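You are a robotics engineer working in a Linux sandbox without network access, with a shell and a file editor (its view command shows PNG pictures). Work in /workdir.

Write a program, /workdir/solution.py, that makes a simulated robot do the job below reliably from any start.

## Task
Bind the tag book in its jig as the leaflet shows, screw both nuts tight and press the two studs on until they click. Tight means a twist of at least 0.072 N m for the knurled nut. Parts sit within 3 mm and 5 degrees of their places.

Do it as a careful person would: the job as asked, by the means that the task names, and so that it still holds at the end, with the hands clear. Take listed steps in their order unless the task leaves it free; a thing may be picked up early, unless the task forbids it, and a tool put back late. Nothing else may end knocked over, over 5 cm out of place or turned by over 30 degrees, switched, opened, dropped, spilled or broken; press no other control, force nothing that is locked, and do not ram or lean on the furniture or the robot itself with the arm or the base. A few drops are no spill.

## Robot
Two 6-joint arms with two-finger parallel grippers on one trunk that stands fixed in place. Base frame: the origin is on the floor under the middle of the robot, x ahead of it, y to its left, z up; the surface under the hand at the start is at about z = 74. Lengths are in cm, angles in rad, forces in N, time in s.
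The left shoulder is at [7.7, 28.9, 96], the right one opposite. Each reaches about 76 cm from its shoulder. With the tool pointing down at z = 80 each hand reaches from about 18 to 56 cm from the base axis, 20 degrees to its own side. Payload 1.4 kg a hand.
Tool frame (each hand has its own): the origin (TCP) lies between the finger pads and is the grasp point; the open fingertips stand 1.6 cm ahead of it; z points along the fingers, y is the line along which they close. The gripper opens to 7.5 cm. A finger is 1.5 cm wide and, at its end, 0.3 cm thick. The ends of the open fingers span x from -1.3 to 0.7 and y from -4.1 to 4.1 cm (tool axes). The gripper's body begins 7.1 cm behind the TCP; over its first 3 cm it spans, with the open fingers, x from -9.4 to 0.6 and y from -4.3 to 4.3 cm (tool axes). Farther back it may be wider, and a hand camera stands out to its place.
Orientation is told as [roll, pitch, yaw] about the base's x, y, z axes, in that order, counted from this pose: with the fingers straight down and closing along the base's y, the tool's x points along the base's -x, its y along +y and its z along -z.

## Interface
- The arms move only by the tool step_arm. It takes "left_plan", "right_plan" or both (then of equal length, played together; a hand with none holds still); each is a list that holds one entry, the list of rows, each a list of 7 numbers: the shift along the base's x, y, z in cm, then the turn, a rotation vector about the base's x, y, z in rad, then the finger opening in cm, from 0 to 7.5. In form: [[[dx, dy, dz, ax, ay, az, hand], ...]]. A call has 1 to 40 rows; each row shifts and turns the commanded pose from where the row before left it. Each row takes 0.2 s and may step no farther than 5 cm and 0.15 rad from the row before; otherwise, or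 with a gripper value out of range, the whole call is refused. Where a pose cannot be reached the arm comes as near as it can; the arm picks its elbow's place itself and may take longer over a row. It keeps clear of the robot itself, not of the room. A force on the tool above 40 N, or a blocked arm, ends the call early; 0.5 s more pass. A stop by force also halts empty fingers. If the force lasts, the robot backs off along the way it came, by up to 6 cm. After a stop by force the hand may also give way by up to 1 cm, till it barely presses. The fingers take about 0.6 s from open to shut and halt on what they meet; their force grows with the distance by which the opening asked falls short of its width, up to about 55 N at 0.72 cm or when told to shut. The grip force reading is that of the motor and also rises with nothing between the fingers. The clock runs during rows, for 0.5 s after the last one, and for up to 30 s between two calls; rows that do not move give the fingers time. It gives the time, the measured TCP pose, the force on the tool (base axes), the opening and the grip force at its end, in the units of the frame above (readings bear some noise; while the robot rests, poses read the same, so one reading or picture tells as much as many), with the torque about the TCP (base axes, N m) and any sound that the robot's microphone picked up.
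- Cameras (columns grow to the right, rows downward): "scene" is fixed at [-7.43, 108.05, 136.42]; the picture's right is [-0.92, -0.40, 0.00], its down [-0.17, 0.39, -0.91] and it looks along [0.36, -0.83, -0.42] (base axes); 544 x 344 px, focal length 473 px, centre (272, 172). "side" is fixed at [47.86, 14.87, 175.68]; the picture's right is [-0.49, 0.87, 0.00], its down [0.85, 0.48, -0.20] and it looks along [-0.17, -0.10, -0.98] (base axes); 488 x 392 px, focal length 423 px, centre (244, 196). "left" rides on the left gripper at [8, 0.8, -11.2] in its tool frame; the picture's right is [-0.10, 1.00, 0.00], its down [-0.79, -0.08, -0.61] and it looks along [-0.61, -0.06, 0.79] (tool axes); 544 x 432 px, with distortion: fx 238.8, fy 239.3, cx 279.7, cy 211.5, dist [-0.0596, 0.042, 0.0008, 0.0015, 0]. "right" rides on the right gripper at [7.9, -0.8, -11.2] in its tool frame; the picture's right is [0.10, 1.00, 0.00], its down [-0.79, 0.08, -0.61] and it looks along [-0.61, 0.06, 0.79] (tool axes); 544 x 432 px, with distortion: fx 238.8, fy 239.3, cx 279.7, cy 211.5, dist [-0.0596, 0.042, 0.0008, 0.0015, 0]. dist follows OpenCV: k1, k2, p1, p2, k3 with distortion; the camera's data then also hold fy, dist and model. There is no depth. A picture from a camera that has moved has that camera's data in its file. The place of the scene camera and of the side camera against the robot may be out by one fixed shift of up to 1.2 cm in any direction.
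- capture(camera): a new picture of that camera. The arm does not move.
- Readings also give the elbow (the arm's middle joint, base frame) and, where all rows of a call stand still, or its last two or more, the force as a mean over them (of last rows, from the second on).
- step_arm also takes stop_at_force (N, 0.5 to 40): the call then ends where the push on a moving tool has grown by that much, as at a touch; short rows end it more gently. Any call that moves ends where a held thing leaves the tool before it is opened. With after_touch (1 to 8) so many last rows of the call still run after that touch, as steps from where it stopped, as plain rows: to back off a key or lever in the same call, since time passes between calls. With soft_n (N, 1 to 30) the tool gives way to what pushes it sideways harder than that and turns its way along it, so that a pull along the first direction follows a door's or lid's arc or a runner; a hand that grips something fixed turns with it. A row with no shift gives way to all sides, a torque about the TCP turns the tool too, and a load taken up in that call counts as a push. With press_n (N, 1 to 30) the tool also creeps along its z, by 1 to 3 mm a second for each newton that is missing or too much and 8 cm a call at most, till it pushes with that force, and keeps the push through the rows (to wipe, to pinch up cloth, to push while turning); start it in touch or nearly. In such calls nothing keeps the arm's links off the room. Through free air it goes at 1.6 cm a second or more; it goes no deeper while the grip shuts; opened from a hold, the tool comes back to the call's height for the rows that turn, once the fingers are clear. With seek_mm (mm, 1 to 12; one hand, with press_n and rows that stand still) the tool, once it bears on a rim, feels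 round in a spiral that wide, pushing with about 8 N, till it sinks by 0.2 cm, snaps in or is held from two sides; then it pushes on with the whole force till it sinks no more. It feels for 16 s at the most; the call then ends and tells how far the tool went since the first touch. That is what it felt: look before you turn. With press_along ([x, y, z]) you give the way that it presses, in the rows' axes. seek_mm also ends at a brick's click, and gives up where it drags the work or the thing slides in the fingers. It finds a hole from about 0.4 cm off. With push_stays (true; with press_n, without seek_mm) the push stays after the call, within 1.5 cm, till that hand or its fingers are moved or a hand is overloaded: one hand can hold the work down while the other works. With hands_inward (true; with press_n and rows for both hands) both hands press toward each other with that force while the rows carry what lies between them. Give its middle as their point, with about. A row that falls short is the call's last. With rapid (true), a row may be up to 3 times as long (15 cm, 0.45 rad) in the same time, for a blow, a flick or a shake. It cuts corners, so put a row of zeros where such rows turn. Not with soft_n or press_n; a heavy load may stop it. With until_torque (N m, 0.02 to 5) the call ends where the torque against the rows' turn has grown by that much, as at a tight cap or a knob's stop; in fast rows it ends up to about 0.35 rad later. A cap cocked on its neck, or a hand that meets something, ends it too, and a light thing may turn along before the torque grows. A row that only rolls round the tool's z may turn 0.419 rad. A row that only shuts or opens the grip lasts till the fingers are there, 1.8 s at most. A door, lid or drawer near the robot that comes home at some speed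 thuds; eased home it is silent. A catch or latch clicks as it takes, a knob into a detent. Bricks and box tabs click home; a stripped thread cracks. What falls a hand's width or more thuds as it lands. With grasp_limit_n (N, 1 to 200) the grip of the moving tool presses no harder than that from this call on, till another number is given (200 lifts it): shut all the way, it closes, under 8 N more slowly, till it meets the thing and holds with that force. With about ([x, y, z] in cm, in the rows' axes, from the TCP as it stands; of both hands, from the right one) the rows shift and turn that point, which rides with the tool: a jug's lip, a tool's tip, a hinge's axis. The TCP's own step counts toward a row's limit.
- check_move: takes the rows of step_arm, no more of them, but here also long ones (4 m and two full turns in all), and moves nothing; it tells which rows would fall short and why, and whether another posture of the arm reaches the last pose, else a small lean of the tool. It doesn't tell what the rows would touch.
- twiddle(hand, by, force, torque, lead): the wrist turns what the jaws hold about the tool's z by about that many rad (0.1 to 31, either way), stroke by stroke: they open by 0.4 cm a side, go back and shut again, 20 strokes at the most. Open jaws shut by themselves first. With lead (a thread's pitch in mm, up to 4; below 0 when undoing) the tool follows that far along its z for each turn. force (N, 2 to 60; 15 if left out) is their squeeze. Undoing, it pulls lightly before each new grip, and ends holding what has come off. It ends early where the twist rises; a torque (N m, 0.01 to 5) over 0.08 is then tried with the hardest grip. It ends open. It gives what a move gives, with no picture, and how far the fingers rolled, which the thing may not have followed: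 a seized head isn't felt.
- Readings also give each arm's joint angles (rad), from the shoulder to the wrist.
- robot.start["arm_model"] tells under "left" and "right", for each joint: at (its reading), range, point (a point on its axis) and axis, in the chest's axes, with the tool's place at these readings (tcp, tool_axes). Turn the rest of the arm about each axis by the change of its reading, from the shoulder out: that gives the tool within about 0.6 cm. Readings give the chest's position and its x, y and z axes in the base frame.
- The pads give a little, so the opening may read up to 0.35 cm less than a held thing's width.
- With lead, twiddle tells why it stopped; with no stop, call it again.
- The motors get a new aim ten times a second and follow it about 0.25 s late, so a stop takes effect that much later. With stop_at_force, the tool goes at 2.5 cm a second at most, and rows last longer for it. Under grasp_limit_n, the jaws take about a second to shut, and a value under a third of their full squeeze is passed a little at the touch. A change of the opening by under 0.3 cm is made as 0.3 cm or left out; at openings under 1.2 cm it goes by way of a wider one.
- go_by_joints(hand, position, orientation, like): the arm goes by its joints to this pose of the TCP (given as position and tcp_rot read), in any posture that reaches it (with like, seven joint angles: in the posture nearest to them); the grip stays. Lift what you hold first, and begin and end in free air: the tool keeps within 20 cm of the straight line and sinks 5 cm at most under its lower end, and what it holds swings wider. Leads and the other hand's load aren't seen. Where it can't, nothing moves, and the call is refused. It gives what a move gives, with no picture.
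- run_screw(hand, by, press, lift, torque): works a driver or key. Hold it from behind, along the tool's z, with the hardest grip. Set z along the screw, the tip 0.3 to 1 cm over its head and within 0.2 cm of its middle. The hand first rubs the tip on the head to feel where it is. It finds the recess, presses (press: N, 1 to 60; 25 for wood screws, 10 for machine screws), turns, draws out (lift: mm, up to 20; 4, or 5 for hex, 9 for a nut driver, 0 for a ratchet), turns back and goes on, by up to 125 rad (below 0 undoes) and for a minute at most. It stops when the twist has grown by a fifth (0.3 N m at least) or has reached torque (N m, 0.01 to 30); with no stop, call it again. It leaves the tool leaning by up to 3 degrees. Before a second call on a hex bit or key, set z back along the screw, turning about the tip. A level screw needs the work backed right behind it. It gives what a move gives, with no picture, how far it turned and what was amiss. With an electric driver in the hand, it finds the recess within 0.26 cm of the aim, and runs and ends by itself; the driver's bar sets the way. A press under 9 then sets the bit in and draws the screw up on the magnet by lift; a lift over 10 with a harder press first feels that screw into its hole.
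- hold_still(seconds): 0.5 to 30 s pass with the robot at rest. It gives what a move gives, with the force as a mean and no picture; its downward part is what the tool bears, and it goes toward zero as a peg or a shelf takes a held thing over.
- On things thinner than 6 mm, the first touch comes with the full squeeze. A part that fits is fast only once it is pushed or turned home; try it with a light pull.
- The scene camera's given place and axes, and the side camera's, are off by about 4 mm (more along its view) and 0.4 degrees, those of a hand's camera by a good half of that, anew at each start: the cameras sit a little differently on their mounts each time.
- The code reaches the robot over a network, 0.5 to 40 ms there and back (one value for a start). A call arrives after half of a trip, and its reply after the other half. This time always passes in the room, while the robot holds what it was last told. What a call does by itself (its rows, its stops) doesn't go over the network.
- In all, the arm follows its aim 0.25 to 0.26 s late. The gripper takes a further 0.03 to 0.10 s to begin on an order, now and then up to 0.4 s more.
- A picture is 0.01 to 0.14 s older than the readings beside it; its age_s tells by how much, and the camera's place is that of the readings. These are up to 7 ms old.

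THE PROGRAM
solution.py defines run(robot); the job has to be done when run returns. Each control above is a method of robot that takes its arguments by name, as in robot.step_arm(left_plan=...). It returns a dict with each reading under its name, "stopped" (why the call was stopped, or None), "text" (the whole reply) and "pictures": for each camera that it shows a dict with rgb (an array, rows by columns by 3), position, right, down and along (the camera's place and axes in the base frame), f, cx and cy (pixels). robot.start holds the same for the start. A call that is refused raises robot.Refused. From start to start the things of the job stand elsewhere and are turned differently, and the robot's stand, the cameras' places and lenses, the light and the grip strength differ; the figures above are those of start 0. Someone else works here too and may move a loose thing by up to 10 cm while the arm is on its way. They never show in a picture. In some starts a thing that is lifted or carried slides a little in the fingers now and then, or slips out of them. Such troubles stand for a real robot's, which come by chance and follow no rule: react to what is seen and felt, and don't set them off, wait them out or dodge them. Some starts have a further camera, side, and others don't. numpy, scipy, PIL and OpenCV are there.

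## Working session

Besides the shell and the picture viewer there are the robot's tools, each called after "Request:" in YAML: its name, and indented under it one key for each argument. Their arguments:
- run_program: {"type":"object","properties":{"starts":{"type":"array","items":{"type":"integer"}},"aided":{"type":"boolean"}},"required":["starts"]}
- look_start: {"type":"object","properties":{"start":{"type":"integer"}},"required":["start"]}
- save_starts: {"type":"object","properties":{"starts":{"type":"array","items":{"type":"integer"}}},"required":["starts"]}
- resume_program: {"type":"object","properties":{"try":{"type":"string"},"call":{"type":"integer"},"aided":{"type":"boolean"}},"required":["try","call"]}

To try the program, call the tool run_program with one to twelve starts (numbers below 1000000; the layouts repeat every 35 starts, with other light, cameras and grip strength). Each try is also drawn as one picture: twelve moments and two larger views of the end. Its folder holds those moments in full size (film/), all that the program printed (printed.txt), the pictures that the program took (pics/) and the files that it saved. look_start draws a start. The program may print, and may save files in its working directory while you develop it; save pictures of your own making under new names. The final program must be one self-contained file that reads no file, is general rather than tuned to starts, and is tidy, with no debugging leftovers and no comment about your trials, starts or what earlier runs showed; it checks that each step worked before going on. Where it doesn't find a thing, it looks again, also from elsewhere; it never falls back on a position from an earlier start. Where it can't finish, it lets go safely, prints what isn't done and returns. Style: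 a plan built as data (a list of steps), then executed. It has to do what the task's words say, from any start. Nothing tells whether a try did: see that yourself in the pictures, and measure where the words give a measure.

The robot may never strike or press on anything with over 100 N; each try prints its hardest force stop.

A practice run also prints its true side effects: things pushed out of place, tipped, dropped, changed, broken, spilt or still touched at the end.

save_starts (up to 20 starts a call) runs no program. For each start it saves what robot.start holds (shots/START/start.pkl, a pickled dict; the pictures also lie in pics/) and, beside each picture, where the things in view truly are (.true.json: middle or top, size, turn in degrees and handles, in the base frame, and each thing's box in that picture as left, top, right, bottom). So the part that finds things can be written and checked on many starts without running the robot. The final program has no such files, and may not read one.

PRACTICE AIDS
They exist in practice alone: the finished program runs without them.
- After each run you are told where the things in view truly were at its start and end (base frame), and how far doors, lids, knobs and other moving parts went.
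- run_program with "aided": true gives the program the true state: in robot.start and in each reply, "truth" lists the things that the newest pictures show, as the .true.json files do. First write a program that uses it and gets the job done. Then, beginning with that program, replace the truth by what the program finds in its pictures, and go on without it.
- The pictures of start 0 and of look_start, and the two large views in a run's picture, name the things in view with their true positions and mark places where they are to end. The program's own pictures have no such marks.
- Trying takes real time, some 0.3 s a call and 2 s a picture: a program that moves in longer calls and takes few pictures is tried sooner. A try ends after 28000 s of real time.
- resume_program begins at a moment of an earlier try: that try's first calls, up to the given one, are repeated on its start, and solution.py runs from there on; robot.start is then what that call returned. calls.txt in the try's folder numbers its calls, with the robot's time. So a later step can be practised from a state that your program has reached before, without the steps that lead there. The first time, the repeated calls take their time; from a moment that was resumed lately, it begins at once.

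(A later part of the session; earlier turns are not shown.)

View /workdir/v/a.png

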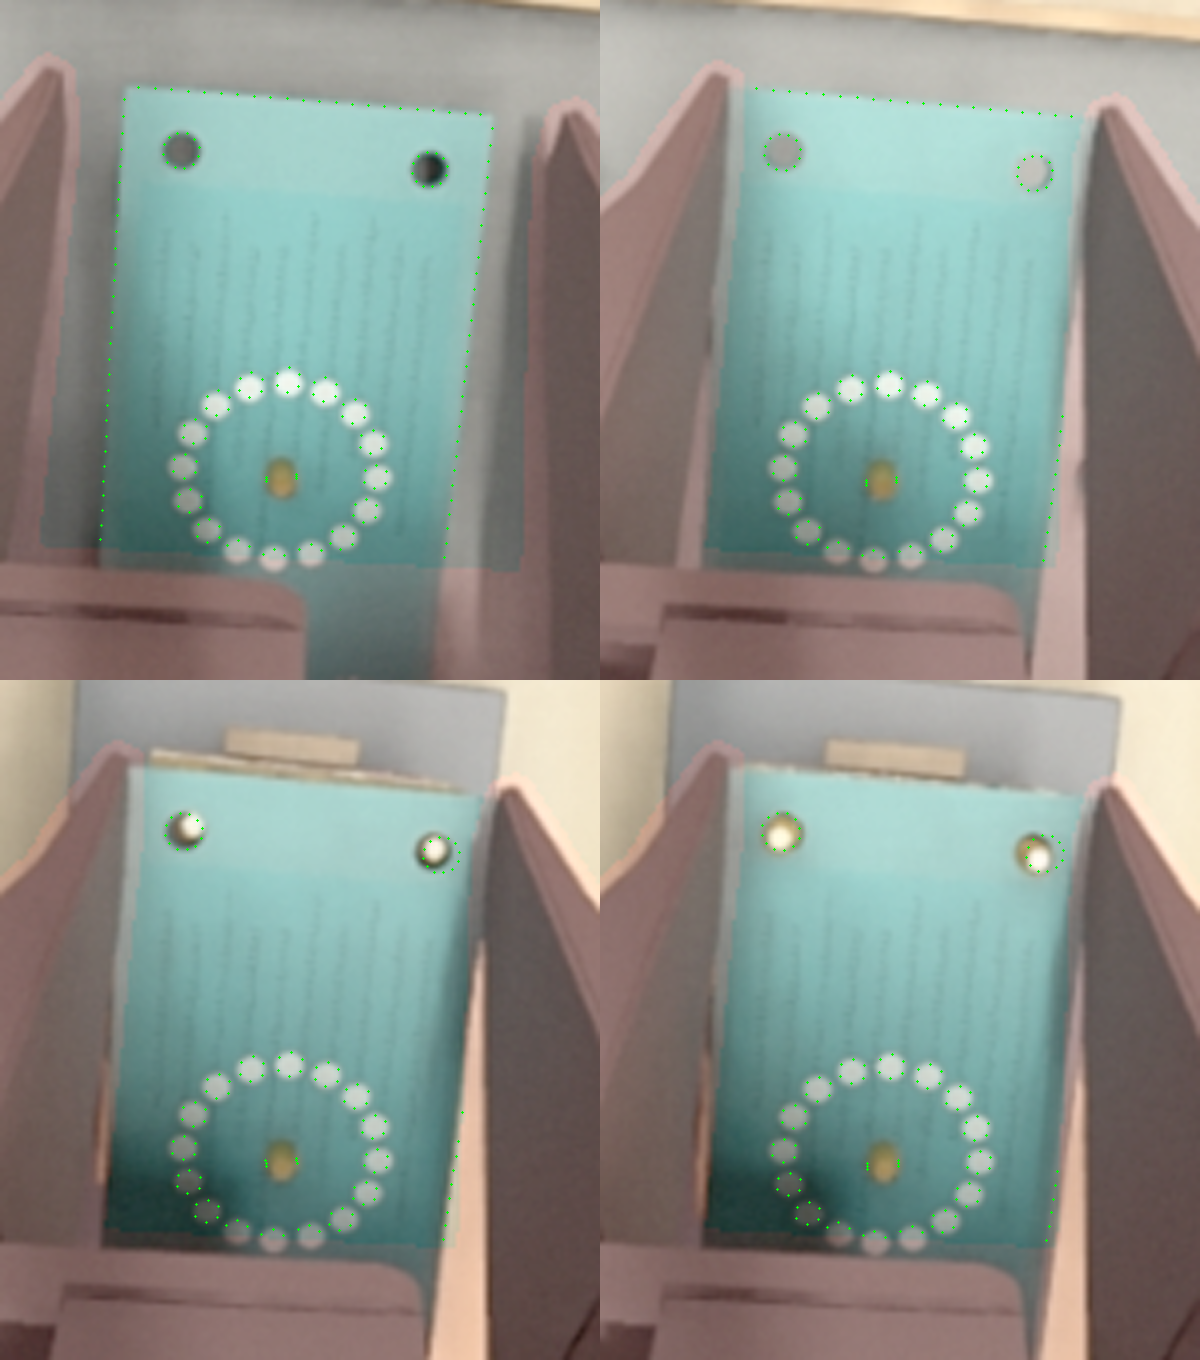

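```bash
cd /workdir && wc -l src/*.py && cat src/00_head.py src/10_geometry.py src/20_shapes.py src/25_kinds.py
```

```text
    8 src/00_head.py
   77 src/10_geometry.py
  172 src/20_shapes.py
   82 src/25_kinds.py
  240 src/30_picture.py
  246 src/40_arm.py
   42 src/45_grasps.py
  283 src/50_hand.py
  485 src/60_job.py
 1635 total
"""Bind the tag book."""
from functools import partial
from itertools import takewhile

import cv2
import numpy as np
from scipy.optimize import least_squares
from scipy.spatial.transform import Rotation


# ---------------------------------------------------------------- geometry

X, Y, Z = np.eye(3)
DOWN = np.diag([-1.0, 1.0, -1.0])       # tool axes with the fingers straight down


def rotation(vector):
    return cv2.Rodrigues(np.asarray(vector, float).reshape(3, 1))[0]


def rotation_vector(matrix):
    return Rotation.from_matrix(matrix).as_rotvec()


def frame(origin=(0, 0, 0), axes=np.eye(3)):
    pose = np.eye(4)
    pose[:3, :3], pose[:3, 3] = axes, origin
    return pose


def upright(origin, yaw=0.0):
    return frame(origin, rotation(yaw * Z))


def inverse(pose):
    return frame(-pose[:3, :3].T @ pose[:3, 3], pose[:3, :3].T)


def carry(pose, points):
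    return np.asarray(points, float) @ pose[:3, :3].T + pose[:3, 3]


def nudge(twist):
    """The small motion for a twist (shift, then rotation vector)."""
    return frame(twist[:3], rotation(twist[3:]))


def twist_of(pose):
    return np.r_[pose[:3, 3], rotation_vector(pose[:3, :3])]


def shifted(pose, by):
    return frame(pose[:3, 3] + by, pose[:3, :3])


def difference(goal, pose):
    """Shift and turn, in the common outer axes, that take pose to goal."""
    return np.r_[goal[:3, 3] - pose[:3, 3], rotation_vector(goal[:3, :3] @ pose[:3, :3].T)]


def between(first, second, share):
    step = share * difference(second, first)
    return frame(first[:3, 3] + step[:3], rotation(step[3:]) @ first[:3, :3])


def yaw_of(pose):
    return np.arctan2(pose[1, 0] - pose[0, 1], pose[0, 0] + pose[1, 1])


def lean_of(pose):
    return np.arccos(np.clip(pose[2, 2], -1, 1))


def levelled(pose):
    """A pose set upright, unless it clearly leans."""
    return pose if lean_of(pose) > 0.08 else upright(pose[:3, 3], yaw_of(pose))


def unit(vectors):
    return vectors / (np.linalg.norm(vectors, axis=-1, keepdims=True) + 1e-12)


def attitude(yaw, tilt):
    """Tool axes: tilted about the closing line (positive raises the camera), then turned about the vertical."""
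    return rotation(yaw * Z) @ rotation(tilt * Y) @ DOWN


# ---------------------------------------------------------------- shapes
# An edge is sampled as rows of (point, direction).

def line(start, end, spacing=0.25):
    start, end = np.array(start, float), np.array(end, float)
    length = np.linalg.norm(end - start)
    margin = min(0.2, length / 3) / length
    shares = np.linspace(margin, 1 - margin, max(2, int(length / spacing)))[:, None]
    return np.hstack([start + shares * (end - start), 0 * shares + unit(end - start)])


def oval(x, y, z, half_x, half_y=None, count=24):
    half_y = half_y or half_x
    angle = (np.arange(count) + 0.5) * 2 * np.pi / count
    along = unit(np.c_[-half_x * np.sin(angle), half_y * np.cos(angle), 0 * angle])
    return np.c_[x + half_x * np.cos(angle), y + half_y * np.sin(angle), z + 0 * angle, along]


class Prism:
    """An upright convex solid; its corners run anticlockwise."""

    def __init__(self, corners, foot, top, show=("top", "foot")):
        self.corners, self.foot, self.top, self.show = np.array(corners, float), foot, top, show
        ahead = np.roll(self.corners, -1, axis=0)
        outward = unit((ahead - self.corners)[:, ::-1] * [1, -1])
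        self.normals = np.vstack([np.c_[outward, np.zeros(len(outward))], Z, -Z])
        self.levels = np.r_[(outward * self.corners).sum(1), top, -foot]
        sides = [line([*a, top], [*b, top]) for a, b in zip(self.corners, ahead) if show]
        self.rim = np.vstack(sides) if sides else np.zeros((0, 6))

    def hides(self, points, eye, margin):
        """Which points the solid, grown by margin, hides from the eye."""
        room = self.levels + margin - self.normals @ eye
        rate = (points - eye) @ self.normals.T
        with np.errstate(divide="ignore", invalid="ignore"):
            share = room / rate
        enter = np.where(rate < 0, share, 0).max(1)
        leave = np.where(rate >= 0, share, 1).min(1)
        return enter < np.minimum(leave, 1)

    def edges(self, eye, focal):
        """The edges that face the eye and stand apart from each other in its picture."""
        sight = eye - self.rim[:, :3]
        distance = np.linalg.norm(sight, axis=1)
        outward = np.cross(self.rim[:, 3:], Z)
        side_px = (self.top - self.foot) * focal * (sight * outward).sum(1) / distance ** 2
        found = [self.rim[(side_px < 0.4) | (side_px > 2.5)]] if "top" in self.show else []
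        if "foot" in self.show:
            found.append(self.rim[side_px > 2.5] - [0, 0, self.top - self.foot, 0, 0, 0])
        return found


class Drum(Prism):
    """An upright cylinder; its brim is the near half of its top edge."""

    def __init__(self, x, y, radius, foot, top, show=("top", "foot", "flanks")):
        super().__init__(oval(x, y, 0, radius, count=16)[:, :2], foot, top, ())
        self.middle, self.radius, self.show = np.array([x, y]), radius, show
        self.rim = oval(x, y, top, radius, count=32)

    def edges(self, eye, focal):
        found = super().edges(eye, focal)
        towards = eye[:2] - self.middle
        if "brim" in self.show:
            found.append(self.rim[(self.rim[:, :2] - self.middle) @ towards > 0])
        away = np.linalg.norm(towards)
        if "flanks" in self.show and away > 0.25 * abs(eye[2] - self.top) + self.radius:
            for angle in np.arctan2(towards[1], towards[0]) + np.arccos(self.radius / away) * np.array([1, -1]):
                x, y = self.middle + self.radius * np.array([np.cos(angle), np.sin(angle)])
                found.append(line([x, y, self.foot], [x, y, self.top], 0.15))
        return found


class Dome:
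    """The cap of a ball on the upright axis."""

    def __init__(self, radius, foot, top):
        self.foot, self.ball = foot, (radius ** 2 + (top - foot) ** 2) / (2 * (top - foot))
        self.middle, self.rim = (top - self.ball) * Z, oval(0, 0, foot, radius, count=32)

    def hides(self, points, eye, margin):
        sight = unit(eye - points)
        along = np.maximum(0, ((self.middle - points) * sight).sum(1))
        nearest = points + along[:, None] * sight
        return (np.linalg.norm(nearest - self.middle, axis=1) < self.ball + margin / 6) & (nearest[:, 2] > self.foot)

    def edges(self, eye, focal):
        sight, share = unit(eye - self.middle), self.ball / np.linalg.norm(eye - self.middle)
        across = unit(np.cross(Z, sight))
        axes = np.array([across, np.cross(sight, across), sight])
        ring = oval(0, 0, share * self.ball, self.ball * np.sqrt(1 - share ** 2), count=40)
        ring = np.hstack([self.middle + ring[:, :3] @ axes, ring[:, 3:] @ axes])
        return [self.rim, ring[ring[:, 2] > self.foot]]


def block(x0, x1, y0, y1, foot, top, show=("top", "foot")):
    return Prism([(x0, y0), (x1, y0), (x1, y1), (x0, y1)], foot, top, show)


class Shape:
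    """Solids and flat marks that move as one."""

    def __init__(self, solids, marks=()):
        self.solids, self.marks = list(solids), list(marks)
        self.middle = solids[0].rim[:, :3].mean(0)

    def hides(self, points, eye, margin):
        return np.any([solid.hides(points, eye, margin) for solid in self.solids], axis=0)

    def edges(self, eye, focal):
        found = np.vstack([edge for solid in self.solids for edge in solid.edges(eye, focal)] + self.marks)
        return found[~self.hides(found[:, :3], eye, -0.03)]


# Frames: the jig's origin is on its plate midway between the posts; that of a page or bar is on its underside
# midway between the holes; y points from the tag's tip to its holes. Round parts have it in the middle of the foot.
TABLE, TRAY, PLATE = 74.0, 74.6, 75.4
POST_X, POST_TOP, THREAD = 1.9, 5.7, 0.9
BACK, SHEET, BAR, WIDTH, LENGTH = 0.4, 0.3, 0.8, 5.6, 12.4
MIDDLE_PIN, TIP_PIN, PIN_TOP = -5.0, -9.2, 0.9
TAG = [(-2.8, 0.9), (-2.8, -10.3), (-1.6, -11.5), (1.6, -11.5), (2.8, -10.3), (2.8, 0.9)]


def holes(z):
    return [oval(x, 0, z, 0.27, count=12) for x in (-POST_X, POST_X)]


def button(z):
    return Drum(0, -9.1, 1.1, z, z + 0.74, ("top",))


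JIG = Shape([block(-4.6, 4.6, -13.5, 2.9, -1.04, 0),
             block(2.85, 3.4, -8.8, -0.8, 0, 0.32, ("top",)), block(-3.4, -2.85, -8.8, -0.8, 0, 0.32, ("top",)),
             block(-1.4, 1.4, 0.95, 1.52, 0, 0.32, ("top",)), block(-1.4, 1.4, -12.12, -11.55, 0, 0.32, ("top",)),
             Prism(TAG, 0, BACK, ()), button(BACK)]
            + [Drum(x, 0, 0.23, BACK, POST_TOP - 0.15, ("flanks",)) for x in (-POST_X, POST_X)],
            [oval(0, -5.0, BACK, 2.0, 1.3, 40)])
PAGE = Shape([Prism(TAG, 0, SHEET), button(SHEET)], holes(SHEET))
COVER = Shape([Prism(TAG, 0, SHEET)] + [Drum(0, y, 0.24, SHEET, 0.8, ("flanks",)) for y in (MIDDLE_PIN, TIP_PIN)],
              holes(SHEET) + [oval(x, TIP_PIN, SHEET, 0.66, count=16) for x in (-1.5, 1.5)]
              + [oval(1.53 * np.cos(a), MIDDLE_PIN + 1.53 * np.sin(a), SHEET, 0.2, count=6)
                 for a in np.arange(16) * np.pi / 8])
SPACER = Shape([block(-2.8, 2.8, -0.7, 0.7, 0, BAR)], holes(BAR))
NUT = Shape([Drum(0, 0, 0.75, 0, 1.14, ("foot", "flanks")), Dome(0.75, 1.14, 1.53)])
ROSE = Shape([Drum(0, 0, 1.26, 0, 0.92, ("brim", "foot", "flanks"))])
JEWEL = Shape([Drum(0, 0, 0.9, 0, 0.81, ("foot", "flanks")), Dome(0.745, 0.81, 1.45)])

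# A finger's outline in the tool frame, y counted outward from its pad: down its back, over its tip, up its slant.
FINGER = np.array([(0.64, 1.80, -3.74), (0.65, 1.13, -2.17), (0.63, 0.74, -1.21), (0.62, 0.53, 0.08),
                   (0.63, 0.25, 1.53), (0.54, 0.02, 1.55), (-0.39, 0.01, 1.52), (-0.64, 0.01, 1.38),
                   (-1.68, 0.00, 0.16), (-2.59, 0.06, -0.83), (-4.12, 0.17, -2.53)])
FINGER_ROOT = np.array([(0.65, 3.0, -6.0), (0.65, 3.0, -7.3), (0.65, 0.0, -7.3), (-7.0, 0.0, -5.6)])
GRIPPER_BODY = np.array([(0.7, -9.0, -6.3), (0.7, 9.0, -6.3), (-9.0, 9.0, -7.0), (-9.0, -9.0, -7.0),
                         (-4.0, -9.0, -14.0), (-4.0, 9.0, -14.0)])


def finger_points(points, opening, side):
    return (points + [0, opening / 2, 0]) * [1, side, 1]


class Fingers:
    """The outline of both fingers as the hand's own camera sees it."""

    def __init__(self, opening):
        chains = [finger_points(FINGER, opening, side) for side in (-1, 1)]
        self.outline = np.vstack([line(a, b, 0.15) for chain in chains for a, b in zip(chain, chain[1:])])
        self.middle = np.zeros(3)

    def edges(self, eye, focal):
        return self.outline


# ---------------------------------------------------------------- kinds of thing

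CELL = 0.25                             # of the plan views in which things are looked for
SHADOW = np.array([0, 0, 0.7])          # how much lower a tint may be under the hand
BURNT = 248                             # a colour above this may be brighter than it shows
WOOD, WOOD_LEEWAY = (0.09, -0.225), (0.14, 0.11)        # the redness and blueness that the table can have


def tints(rgb):
    """Redness, blueness and brightness, on scales that a change of light only shifts."""
    logs = np.log(np.maximum(rgb, 0) + 8.0)
    return np.stack([logs[..., 0] - logs[..., 1], logs[..., 2] - logs[..., 1], logs.mean(-1)], -1)


def edge_field(image):
    """Which way edges run in an image, as the two parts of the doubled angle, and how strong they are."""
    x, y = (np.atleast_3d(cv2.Sobel(image.astype(np.float32), -1, *order)) / 8 for order in ((1, 0), (0, 1)))
    return np.sum([x * x - y * y, 2 * x * y, x * x + y * y], axis=-1)


def disc(radius, y=0.0):
    return oval(0, y, 0, radius)[:, :2]


class Kind:
    """A kind of thing. Its face is an outline seen from above, less a gap. Its tint, counted from the table's,
    lies in three ranges. sure is the share of its edges that a picture must back."""

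    def __init__(self, name, shape, ranges, height, width, outline=None, gap=None, sure=0.76):
        self.name, self.shape, self.height, self.width, self.sure = name, shape, height, width, sure
        self.tint, self.leeway = np.mean(ranges, axis=1), np.ptp(ranges, axis=1) / 2
        self.round = outline is None
        self.outline, self.gap = disc(width / 2) if self.round else np.array(outline), gap
        self.middle = np.r_[(self.outline.min(0) + self.outline.max(0)) / 2, 0]
        self.radius = np.linalg.norm(self.outline - self.middle[:2], axis=1).max()
        cells = np.argwhere(self.stencil(0)[0])
        self.face = np.c_[(cells - cells.max(0) / 2 - cells.min(0) / 2) * CELL + self.middle[:2], [height] * len(cells)]

    def astray(self, colours, table_tint):
        """How far the tints of pixels lie from this kind's. Burnt-out red hides some of the redness, and burnt-out
        green adds to the blueness."""
        astray, burnt = tints(colours) - table_tint - self.tint, colours > BURNT
        astray[..., 0] += np.clip(-astray[..., 0], 0, 0.25) * (burnt[..., 0] & ~burnt[..., 1])
        astray[..., 1] -= np.clip(astray[..., 1], 0, 0.18) * burnt[..., 1]
        return astray

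    def likeness(self, colours, table_tint):
        """From 0 to 1, for each pixel."""
        return np.exp(-0.5 * ((self.astray(colours, table_tint) / np.hypot(0.04, 0.65 * self.leeway)) ** 2).sum(-1))

    def stencil(self, yaw):
        """Weights for the cells of a plan view: on the face, in a band round it, and two for its rim's edge field."""
        half = int(self.radius / CELL) + 5
        whole, gap = np.zeros((2, 2 * half + 1, 2 * half + 1), np.float32)
        for corners, image in ((self.outline, whole), (self.gap, gap)):
            if corners is not None:
                cells = (corners - self.middle[:2]) @ rotation(yaw * Z)[:2, :2].T / CELL + half
                cv2.fillPoly(image, [np.round(16 * cells[:, ::-1]).astype(np.int32)], 1, shift=4)
        narrow, wide = (cv2.getStructuringElement(cv2.MORPH_ELLIPSE, (size, size)) for size in (3, 9))
        face, band = cv2.erode(whole * (1 - gap), narrow), cv2.dilate(whole, wide) - cv2.dilate(whole, narrow)
        *rim, strength = edge_field(cv2.GaussianBlur(whole, (0, 0), 1))
        return face / face.sum(), band / band.sum(), rim / strength.sum()


def page(name, *ranges):
    return Kind(name, PAGE, ranges, SHEET, WIDTH, TAG, disc(1.1, -9.1), sure=0.8)


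BINDING_JIG = Kind("jig", JIG, [(-0.24, 0.01), (0.07, 0.32), (-1.0, -0.1)], 0, 9.2, JIG.solids[0].corners,
                   np.array(TAG), sure=0.5)
SPACER_BAR = Kind("spacer bar", SPACER, [(-0.02, 0.34), (-0.17, 0.26), (-2.1, -0.3)], BAR, WIDTH,
                  SPACER.solids[0].corners, sure=0.7)
PINK_PAGE = page("pink page", (0.08, 0.36), (0.14, 0.34), (-0.7, 0.45))
CREAM_PAGE = page("cream page", (-0.18, 0.05), (-0.08, 0.13), (-0.6, 0.55))
GOLD_PAGE = page("gold page", (-0.16, 0.22), (-0.6, -0.18), (-1.0, 0.3))
FRONT_COVER = Kind("front cover", COVER, [(-0.88, -0.4), (0.04, 0.3), (-1.3, 0.1)], SHEET, WIDTH, TAG, sure=0.6)
KNURLED_NUT = Kind("nut", NUT, [(0.0, 0.24), (-0.65, -0.14), (-1.5, 0.25)], 1.14, 1.5, sure=0.7)
ROSE_STUD = Kind("rose stud", ROSE, [(0.45, 0.98), (0.04, 0.34), (-2.1, -0.5)], 0.92, 2.8, sure=0.45)
JEWEL_STUD = Kind("jewel stud", JEWEL, [(-0.45, -0.05), (0.35, 0.85), (-1.8, -0.05)], 1.1, 1.8, sure=0.45)
PARTS = [SPACER_BAR, PINK_PAGE, CREAM_PAGE, GOLD_PAGE, FRONT_COVER, KNURLED_NUT, ROSE_STUD, JEWEL_STUD]
```

```bash
cd /workdir && cat src/50_hand.py
```

```text
# ---------------------------------------------------------------- hands

TRAVEL = PLATE + 10                     # the tool's least height on its way from place to place
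LOOSELY = [2, 2, 2, 0.08, 0.08, 0.08]   # how far the jig may be from where a first look puts it
LEVEL = [0.002] * 3                     # how far a round part may be turned from upright
PLACE_ERROR = 0.5                       # of the tool's place as it is read
JOINT_ERRORS = [0.012, 0.025, 0.03, 0.04, 0.04, 0.05]


class Hand(Arm):
    """An arm with its camera, whose true place on the hand comes from where it sees the fingers."""

    def __init__(self, robot, side):
        super().__init__(robot, side)
        data = robot.start["pictures"][side]
        axes = Rotation.from_matrix(np.transpose([data["right"], data["down"], data["along"]])).as_matrix()
        drawn = inverse(frame(data["position"], axes)) @ self.pose
        self.mount = inverse(Picture(data).fit(Fingers(self.opening), drawn, [0.25] * 3 + [0.004] * 3, 12).pose)
        self.outward = 1 if side == "left" else -1
        self.home = self.jig = None                         # the jig's pose as first and as last seen by this hand
        self.table_tint = None
        self.book_strain = self.table_strain = 0.0          # how far plans may eat into the joints' spare room
        self.load = self.held = None                        # the kind in the fingers and its pose in the tool's frame
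        self.grasp = self.source = None                     # the grasp that was meant, and where the part lay
        self.engaged = False                                # whether that part is on its post or pin

    def look(self):
        picture = Picture(self.robot.capture(camera=self.side)["pictures"][self.side], self.pose @ self.mount)
        picture.blank_gripper(self.mount, self.opening)
        picture.table_tint = self.table_tint
        return picture

    # ---- getting about

    def rise(self, height=TRAVEL):
        if self.pose[2, 3] < height - 1:
            self.slide(shifted(self.pose, (height - self.pose[2, 3]) * Z), speed=2.5)

    def travel(self, pose, **options):
        """Go up, across and down to a pose."""
        if np.linalg.norm(difference(pose, self.pose) * [1, 1, 0.2, 5, 5, 5]) < 1 and not options:
            return self.slide(pose)
        self.rise()
        self.swing(shifted(pose, max(0, TRAVEL - pose[2, 3]) * Z), **options)
        if pose[2, 3] < TRAVEL:
            self.slide(pose)

    def stand_at(self, position, yaw, tilt):
        """Go to a viewpoint, or to the nearest one in reach."""
        pose = frame(position, attitude(np.radians(yaw), np.radians(tilt)))
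        ring = self.points[0] + 35 * unit((pose[:3, 3] - self.points[0]) * [1, 1, 0])
        choices = [shifted(pose, share * (ring - pose[:3, 3]) * [1, 1, 0]) for share in np.arange(0, 0.8, 0.05)]
        self.travel(max(choices, key=lambda choice: min(self.room(choice), 0)), grip=OPEN)

    def park(self):
        position = [28, 42, 95] if self.side == "left" else [30, -32, 95]
        if np.linalg.norm(self.pose[:3, 3] - position) > 4:
            self.travel(frame(position, DOWN))
            self.relax()

    def clears(self, points, poses, margin, table, trays):
        """Whether these points of the tool keep off the leaflet, off the book by a margin, and so high above the
        jig's plate where they are over the table or the trays."""
        x, y, z = np.vstack([carry(inverse(self.jig) @ pose, points) for pose in poses]).T
        aside = np.abs(y - BINDING_JIG.middle[1])
        over_book = np.maximum(np.abs(x) - WIDTH / 2, aside - LENGTH / 2) < margin
        return np.all((z > np.where(over_book, POST_TOP + 1, np.where(aside < 12.5, table, trays))) & (x < 12 + 0.3 * z))

    def can_work(self, *poses, at_book=True):
        """Whether the tool reaches these poses from above, with its camera and body clear."""
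        strain = self.book_strain if at_book else self.table_strain
        return self.clears(HULL, poses, 1.7, 0.7, 1.0) and self.room(*poses) > -strain

    def facing(self, position):
        """The upright pose at a position that is turned the way the arm reaches there."""
        return upright(position, np.arctan2(*(position - self.points[0])[1::-1]))

    def workable(self, kind, pose, grasp, trays=0.5):
        """The pose, or one in which the part looks the same, that the grasp can be used at; else None."""
        if kind.round:
            twins = [self.facing(pose[:3, 3]) @ upright((0, 0, 0), turn) for turn in np.radians([0, -25, 25, -50, 50])]
        else:
            twins = [pose @ upright((0, 0, 0), turn) for turn in ((0, np.pi) if kind is SPACER_BAR else (0,))]
        return next((twin for twin in twins if self.clears(OPEN_FINGERS, [twin @ grasp], 0.6, 0.05, trays)
                     and self.can_work(twin @ grasp, shifted(twin @ grasp, 1.5 * Z), at_book=False)), None)

    # ---- finding the jig

    def spot_jig(self):
        """Look for the jig from one place after the other. Yields each fit with its picture."""
        for x, y in ((40, 2), (48, 8), (34, -6), (44, 14), (42, -4)):
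            self.stand_at([x, y * self.outward, 101], 0, -12)
            picture = self.look()
            if self.home is None:
                self.table_tint = picture.table_tint = picture.common_tint((28, 64, -48, 48))
            for fit in picture.search(BINDING_JIG, (25, 75, -35, 35), PLATE)[:1]:
                flipped = self.home is not None and fit.pose[:3, 0] @ self.home[:3, 0] < 0
                pose = fit.pose @ upright(2 * BINDING_JIG.middle, np.pi) if flipped else fit.pose
                if self.home is None or np.linalg.norm(difference(pose, self.home)[:3]) < 12:
                    yield picture.fit(JIG, pose, LOOSELY, 5, tries=24), picture

    def find_jig(self):
        """Find the jig; the first time, also the errors of the joint readings from how it looks from three sides."""
        for fit, picture in self.spot_jig():
            self.jig = upright(fit.pose[:3, 3], yaw_of(fit.pose))
            if self.home is not None:
                return
            if self.calibrate([(self.links, inverse(picture.camera) @ fit.pose, fit.information)]):
                self.home = self.jig
                return
            self.offsets, self.shift = np.zeros(6), np.zeros(3)
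        raise Interrupted(f"the {self.side} camera does not find the jig")

    def calibrate(self, views):
        misfit = self.adjust(views)
        for yaw, tilt, offset in ((0, -20, [-1, 2, 13]), (-45, -25, [-2, 3, 12]), (-85, -30, [-2, 5, 12])):
            self.stand_at(carry(self.jig, BINDING_JIG.middle) + offset * np.array([1, self.outward, 1]),
                          yaw * self.outward, tilt)
            picture = self.look()
            fit = picture.fit(JIG, self.jig, LOOSELY, 24, tries=24)
            if fit.backed > SURE:
                views.append((self.links, inverse(picture.camera) @ fit.pose, fit.information))
                misfit = self.adjust(views)
        return len(views) > 2 and misfit < 2.2

    def adjust(self, views):
        """Find the joints' offsets and the level jig's pose that best explain the views. Gives the misfit."""
        floor = np.diag([0.05, 0.05, 0.05, 0.003, 0.003, 0.003]) ** 2
        whiten = [np.linalg.cholesky(np.linalg.inv(np.linalg.inv(information + np.eye(6)) + floor)).T
                  for _, _, information in views]

        def misfit(values):
            offsets, self.shift, jig = values[:6], values[6:9], upright([*values[9:11], PLATE], values[11])
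            errors = [offsets / JOINT_ERRORS, self.shift / 1.5]
            for weights, (links, pose, _) in zip(whiten, views):
                tool = self.forward(links + offsets)
                errors.append(weights @ twist_of(inverse(tool @ self.mount @ pose) @ jig))
                errors.append((difference(tool, self.forward(links))[:3] + self.shift) / PLACE_ERROR)
            return np.concatenate(errors)

        best = least_squares(misfit, np.r_[self.offsets, self.shift, self.jig[:2, 3], yaw_of(self.jig)],
                             loss="soft_l1", f_scale=2)
        self.offsets, self.shift, self.jig = best.x[:6], best.x[6:9], upright([*best.x[9:11], PLATE], best.x[11])
        return np.sqrt(np.mean(best.fun ** 2))

    # ---- taking and leaving parts

    def approach(self, kind, pose, grasp, others):
        """Hover over a part and look at it closely. Gives its pose, or that of one like it near by, or None."""
        self.travel(shifted(pose @ grasp, 3 * Z), grip=min(OPEN, kind.width + 1.9))
        picture = self.look()
        fit = picture.fit_loose(kind, pose, 16, others)
        if fit.backed < max(kind.sure, SURE):
            x, y = carry(pose, kind.middle)[:2]
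            fit = max([fit] + picture.search(kind, (x - 16, x + 16, y - 16, y + 16), pose[2, 3], others),
                      key=lambda fit: fit.backed)
        if fit.backed < 0.9 * kind.sure:
            return None
        return upright(fit.pose[:3, 3], yaw_of(pose)) if kind.round else levelled(fit.pose)

    def straddle(self, goal):
        """Bring the open fingers down to a pose."""
        above = shifted(goal, 0.7 * Z)
        self.slide(above)
        self.settle(above, 0.15, 0.3, 4)
        self.take_aim(goal, 0.07, 4)
        self.hoist(goal[2, 3])

    def gauge(self, kind, pose, others):
        """Set the fingertips on what a small part stands on, so that a picture tells how far off it is."""
        above = self.pose
        self.hoist(above[2, 3] - fingertip(above) + pose[2, 3] - 0.5)
        for _ in range(5):
            height = fingertip(self.pose)
            self.bear(above, -3 * Z)
            if fingertip(self.pose) > height - 0.1:
                break
        pose = shifted(pose, (fingertip(self.pose) - 0.06 - pose[2, 3]) * Z)
        return self.look().fit(kind.shape, pose, [0.3, 0.3, 0.035, *LEVEL], 10, others).pose

    def take_hold(self, kind, pose, grasp, others):
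        for slack in (0, 0, 0.1, 0.2):
            self.straddle(pose @ grasp)
            spread = [0.3, 0.3, 0.3, *(LEVEL if kind.round else (0.01, 0.01, 0.03))]
            if kind.round and not self.engaged:
                pose, spread = self.gauge(kind, pose, others), [0.02, 0.1, 0.1, *LEVEL]
                self.relax()
                self.settle(pose @ grasp, 0.1, 0.07, 5)
            fit = self.look().fit(kind.shape, pose, spread, 8, others)
            pose, miss = fit.pose, difference(self.pose, fit.pose @ grasp)
            if fit.backed < POSSIBLE:
                break
            if np.linalg.norm(miss[:2]) < 0.28 + slack and -0.25 - slack < miss[2] < (0.2 if kind.round else 0.48):
                self.load, self.grasp, self.source, self.held = kind, grasp, pose, inverse(self.pose) @ pose
                self.held[1, 3] = 0
                return self.shut()
        raise Interrupted(f"the {kind.name} is not between the fingers")

    def shut(self):
        self.send([], grip=0, still=3)
        self.check_grip()

    def pick(self, kind, pose, grasp, others):
        self.take_hold(kind, pose, grasp, others)
        self.rise()
        self.check_load(self.look())

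    def holds(self):
        return self.grip == 0 and self.opening > 0.2

    def check_grip(self):
        if abs(self.opening - self.load.width + 0.1) > 0.4:
            raise Interrupted(f"the {self.load.name} is not held as it should be")

    def check_load(self, picture):
        """See where the part sits in the fingers now."""
        self.check_grip()
        kind, expected = self.load, self.pose @ self.held
        if kind.round:
            near, far = [0.01, 0.1, 0.15, *LEVEL], [0.3, 0.3, 0.5, 0.1, 0.2, 0.002]
        else:
            near, far = [0.15, 0.2, 0.2, 0.05, 0.02, 0.02], [0.2, 0.7, 0.7, 0.25, 0.03, 0.03]
        fit = picture.fit(kind.shape, expected, near, 4)
        if fit.backed < (0.55 if kind.round else SURE):
            again = picture.fit(kind.shape, expected, far, 16, tries=24)
            fit = again if again.backed > 1.2 * fit.backed else fit
        if fit.backed < POSSIBLE:
            raise Interrupted(f"the {kind.name} has shifted in the fingers")
        self.held = inverse(self.pose) @ fit.pose

    def release(self):
        self.relax()
        self.send([], grip=min(OPEN, self.opening + 1.6), still=2)

    def let_go(self):
        """Open the fingers where they are, if they hold anything, and draw them up."""
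        if self.holds():
            self.release()
        self.load, self.engaged = None, False
        self.rise()

    def put(self, pose):
        """Lay the part down at a pose."""
        goal = pose @ inverse(self.held)
        goal = shifted(goal, max(0, pose[2, 3] - fingertip(goal)) * Z)
        self.travel(shifted(goal, Z))
        self.slide(shifted(goal, -0.2 * Z), speed=0.4, free=False)
        self.let_go()

    # ---- fitting a part over a post or pin

    def peck(self, goal, rubs, first=0, depth=0.25):
        """Lower the tool through a pose; if it is held up there, push and rub. Tells whether it got so deep."""
        deeper = shifted(goal, -depth * Z)
        self.take_aim(goal)
        self.hoist(goal[2, 3] - 0.5)
        self.rubbing = min(self.rubbing, 1.0)
        for count in range(rubs):
            if self.pose[2, 3] < deeper[2, 3]:
                break
            self.rub(deeper, np.pi / 4 + 1.18 * (first + count), 1.5 + 0.1 * count)
        miss = difference(self.pose, deeper)
        return miss[2] < 0 and np.linalg.norm(miss[:2]) < 0.5

    def correct_range(self, excess):
        """The held part looks this much higher than it is known to be, so it lies farther along the line of sight."""
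        part = self.pose @ self.held
        sight = (part - self.pose @ self.mount)[:3, 3]
        step = np.clip(0.8 * excess / -unit(sight)[2], -0.3, 0.3) * unit(sight)
        self.held = inverse(self.pose) @ shifted(part, step)

    def turn(self, pose, centre, angle, **options):
        """Turn the tool from a pose about the upright line through a centre. Gives the new pose."""
        steps = np.r_[0.5, np.ones(int(abs(angle) / 0.13)), 0.5]
        poses = [frame(centre) @ upright((0, 0, 0), share * angle) @ frame(-centre) @ pose
                 for share in np.cumsum(steps) / steps.sum()]
        path = [self.angles]
        for passed in poses:
            path.append(self.reach(passed, path[-1]))
        self.follow(path[1:], free=False, **options)
        return poses[-1]
```

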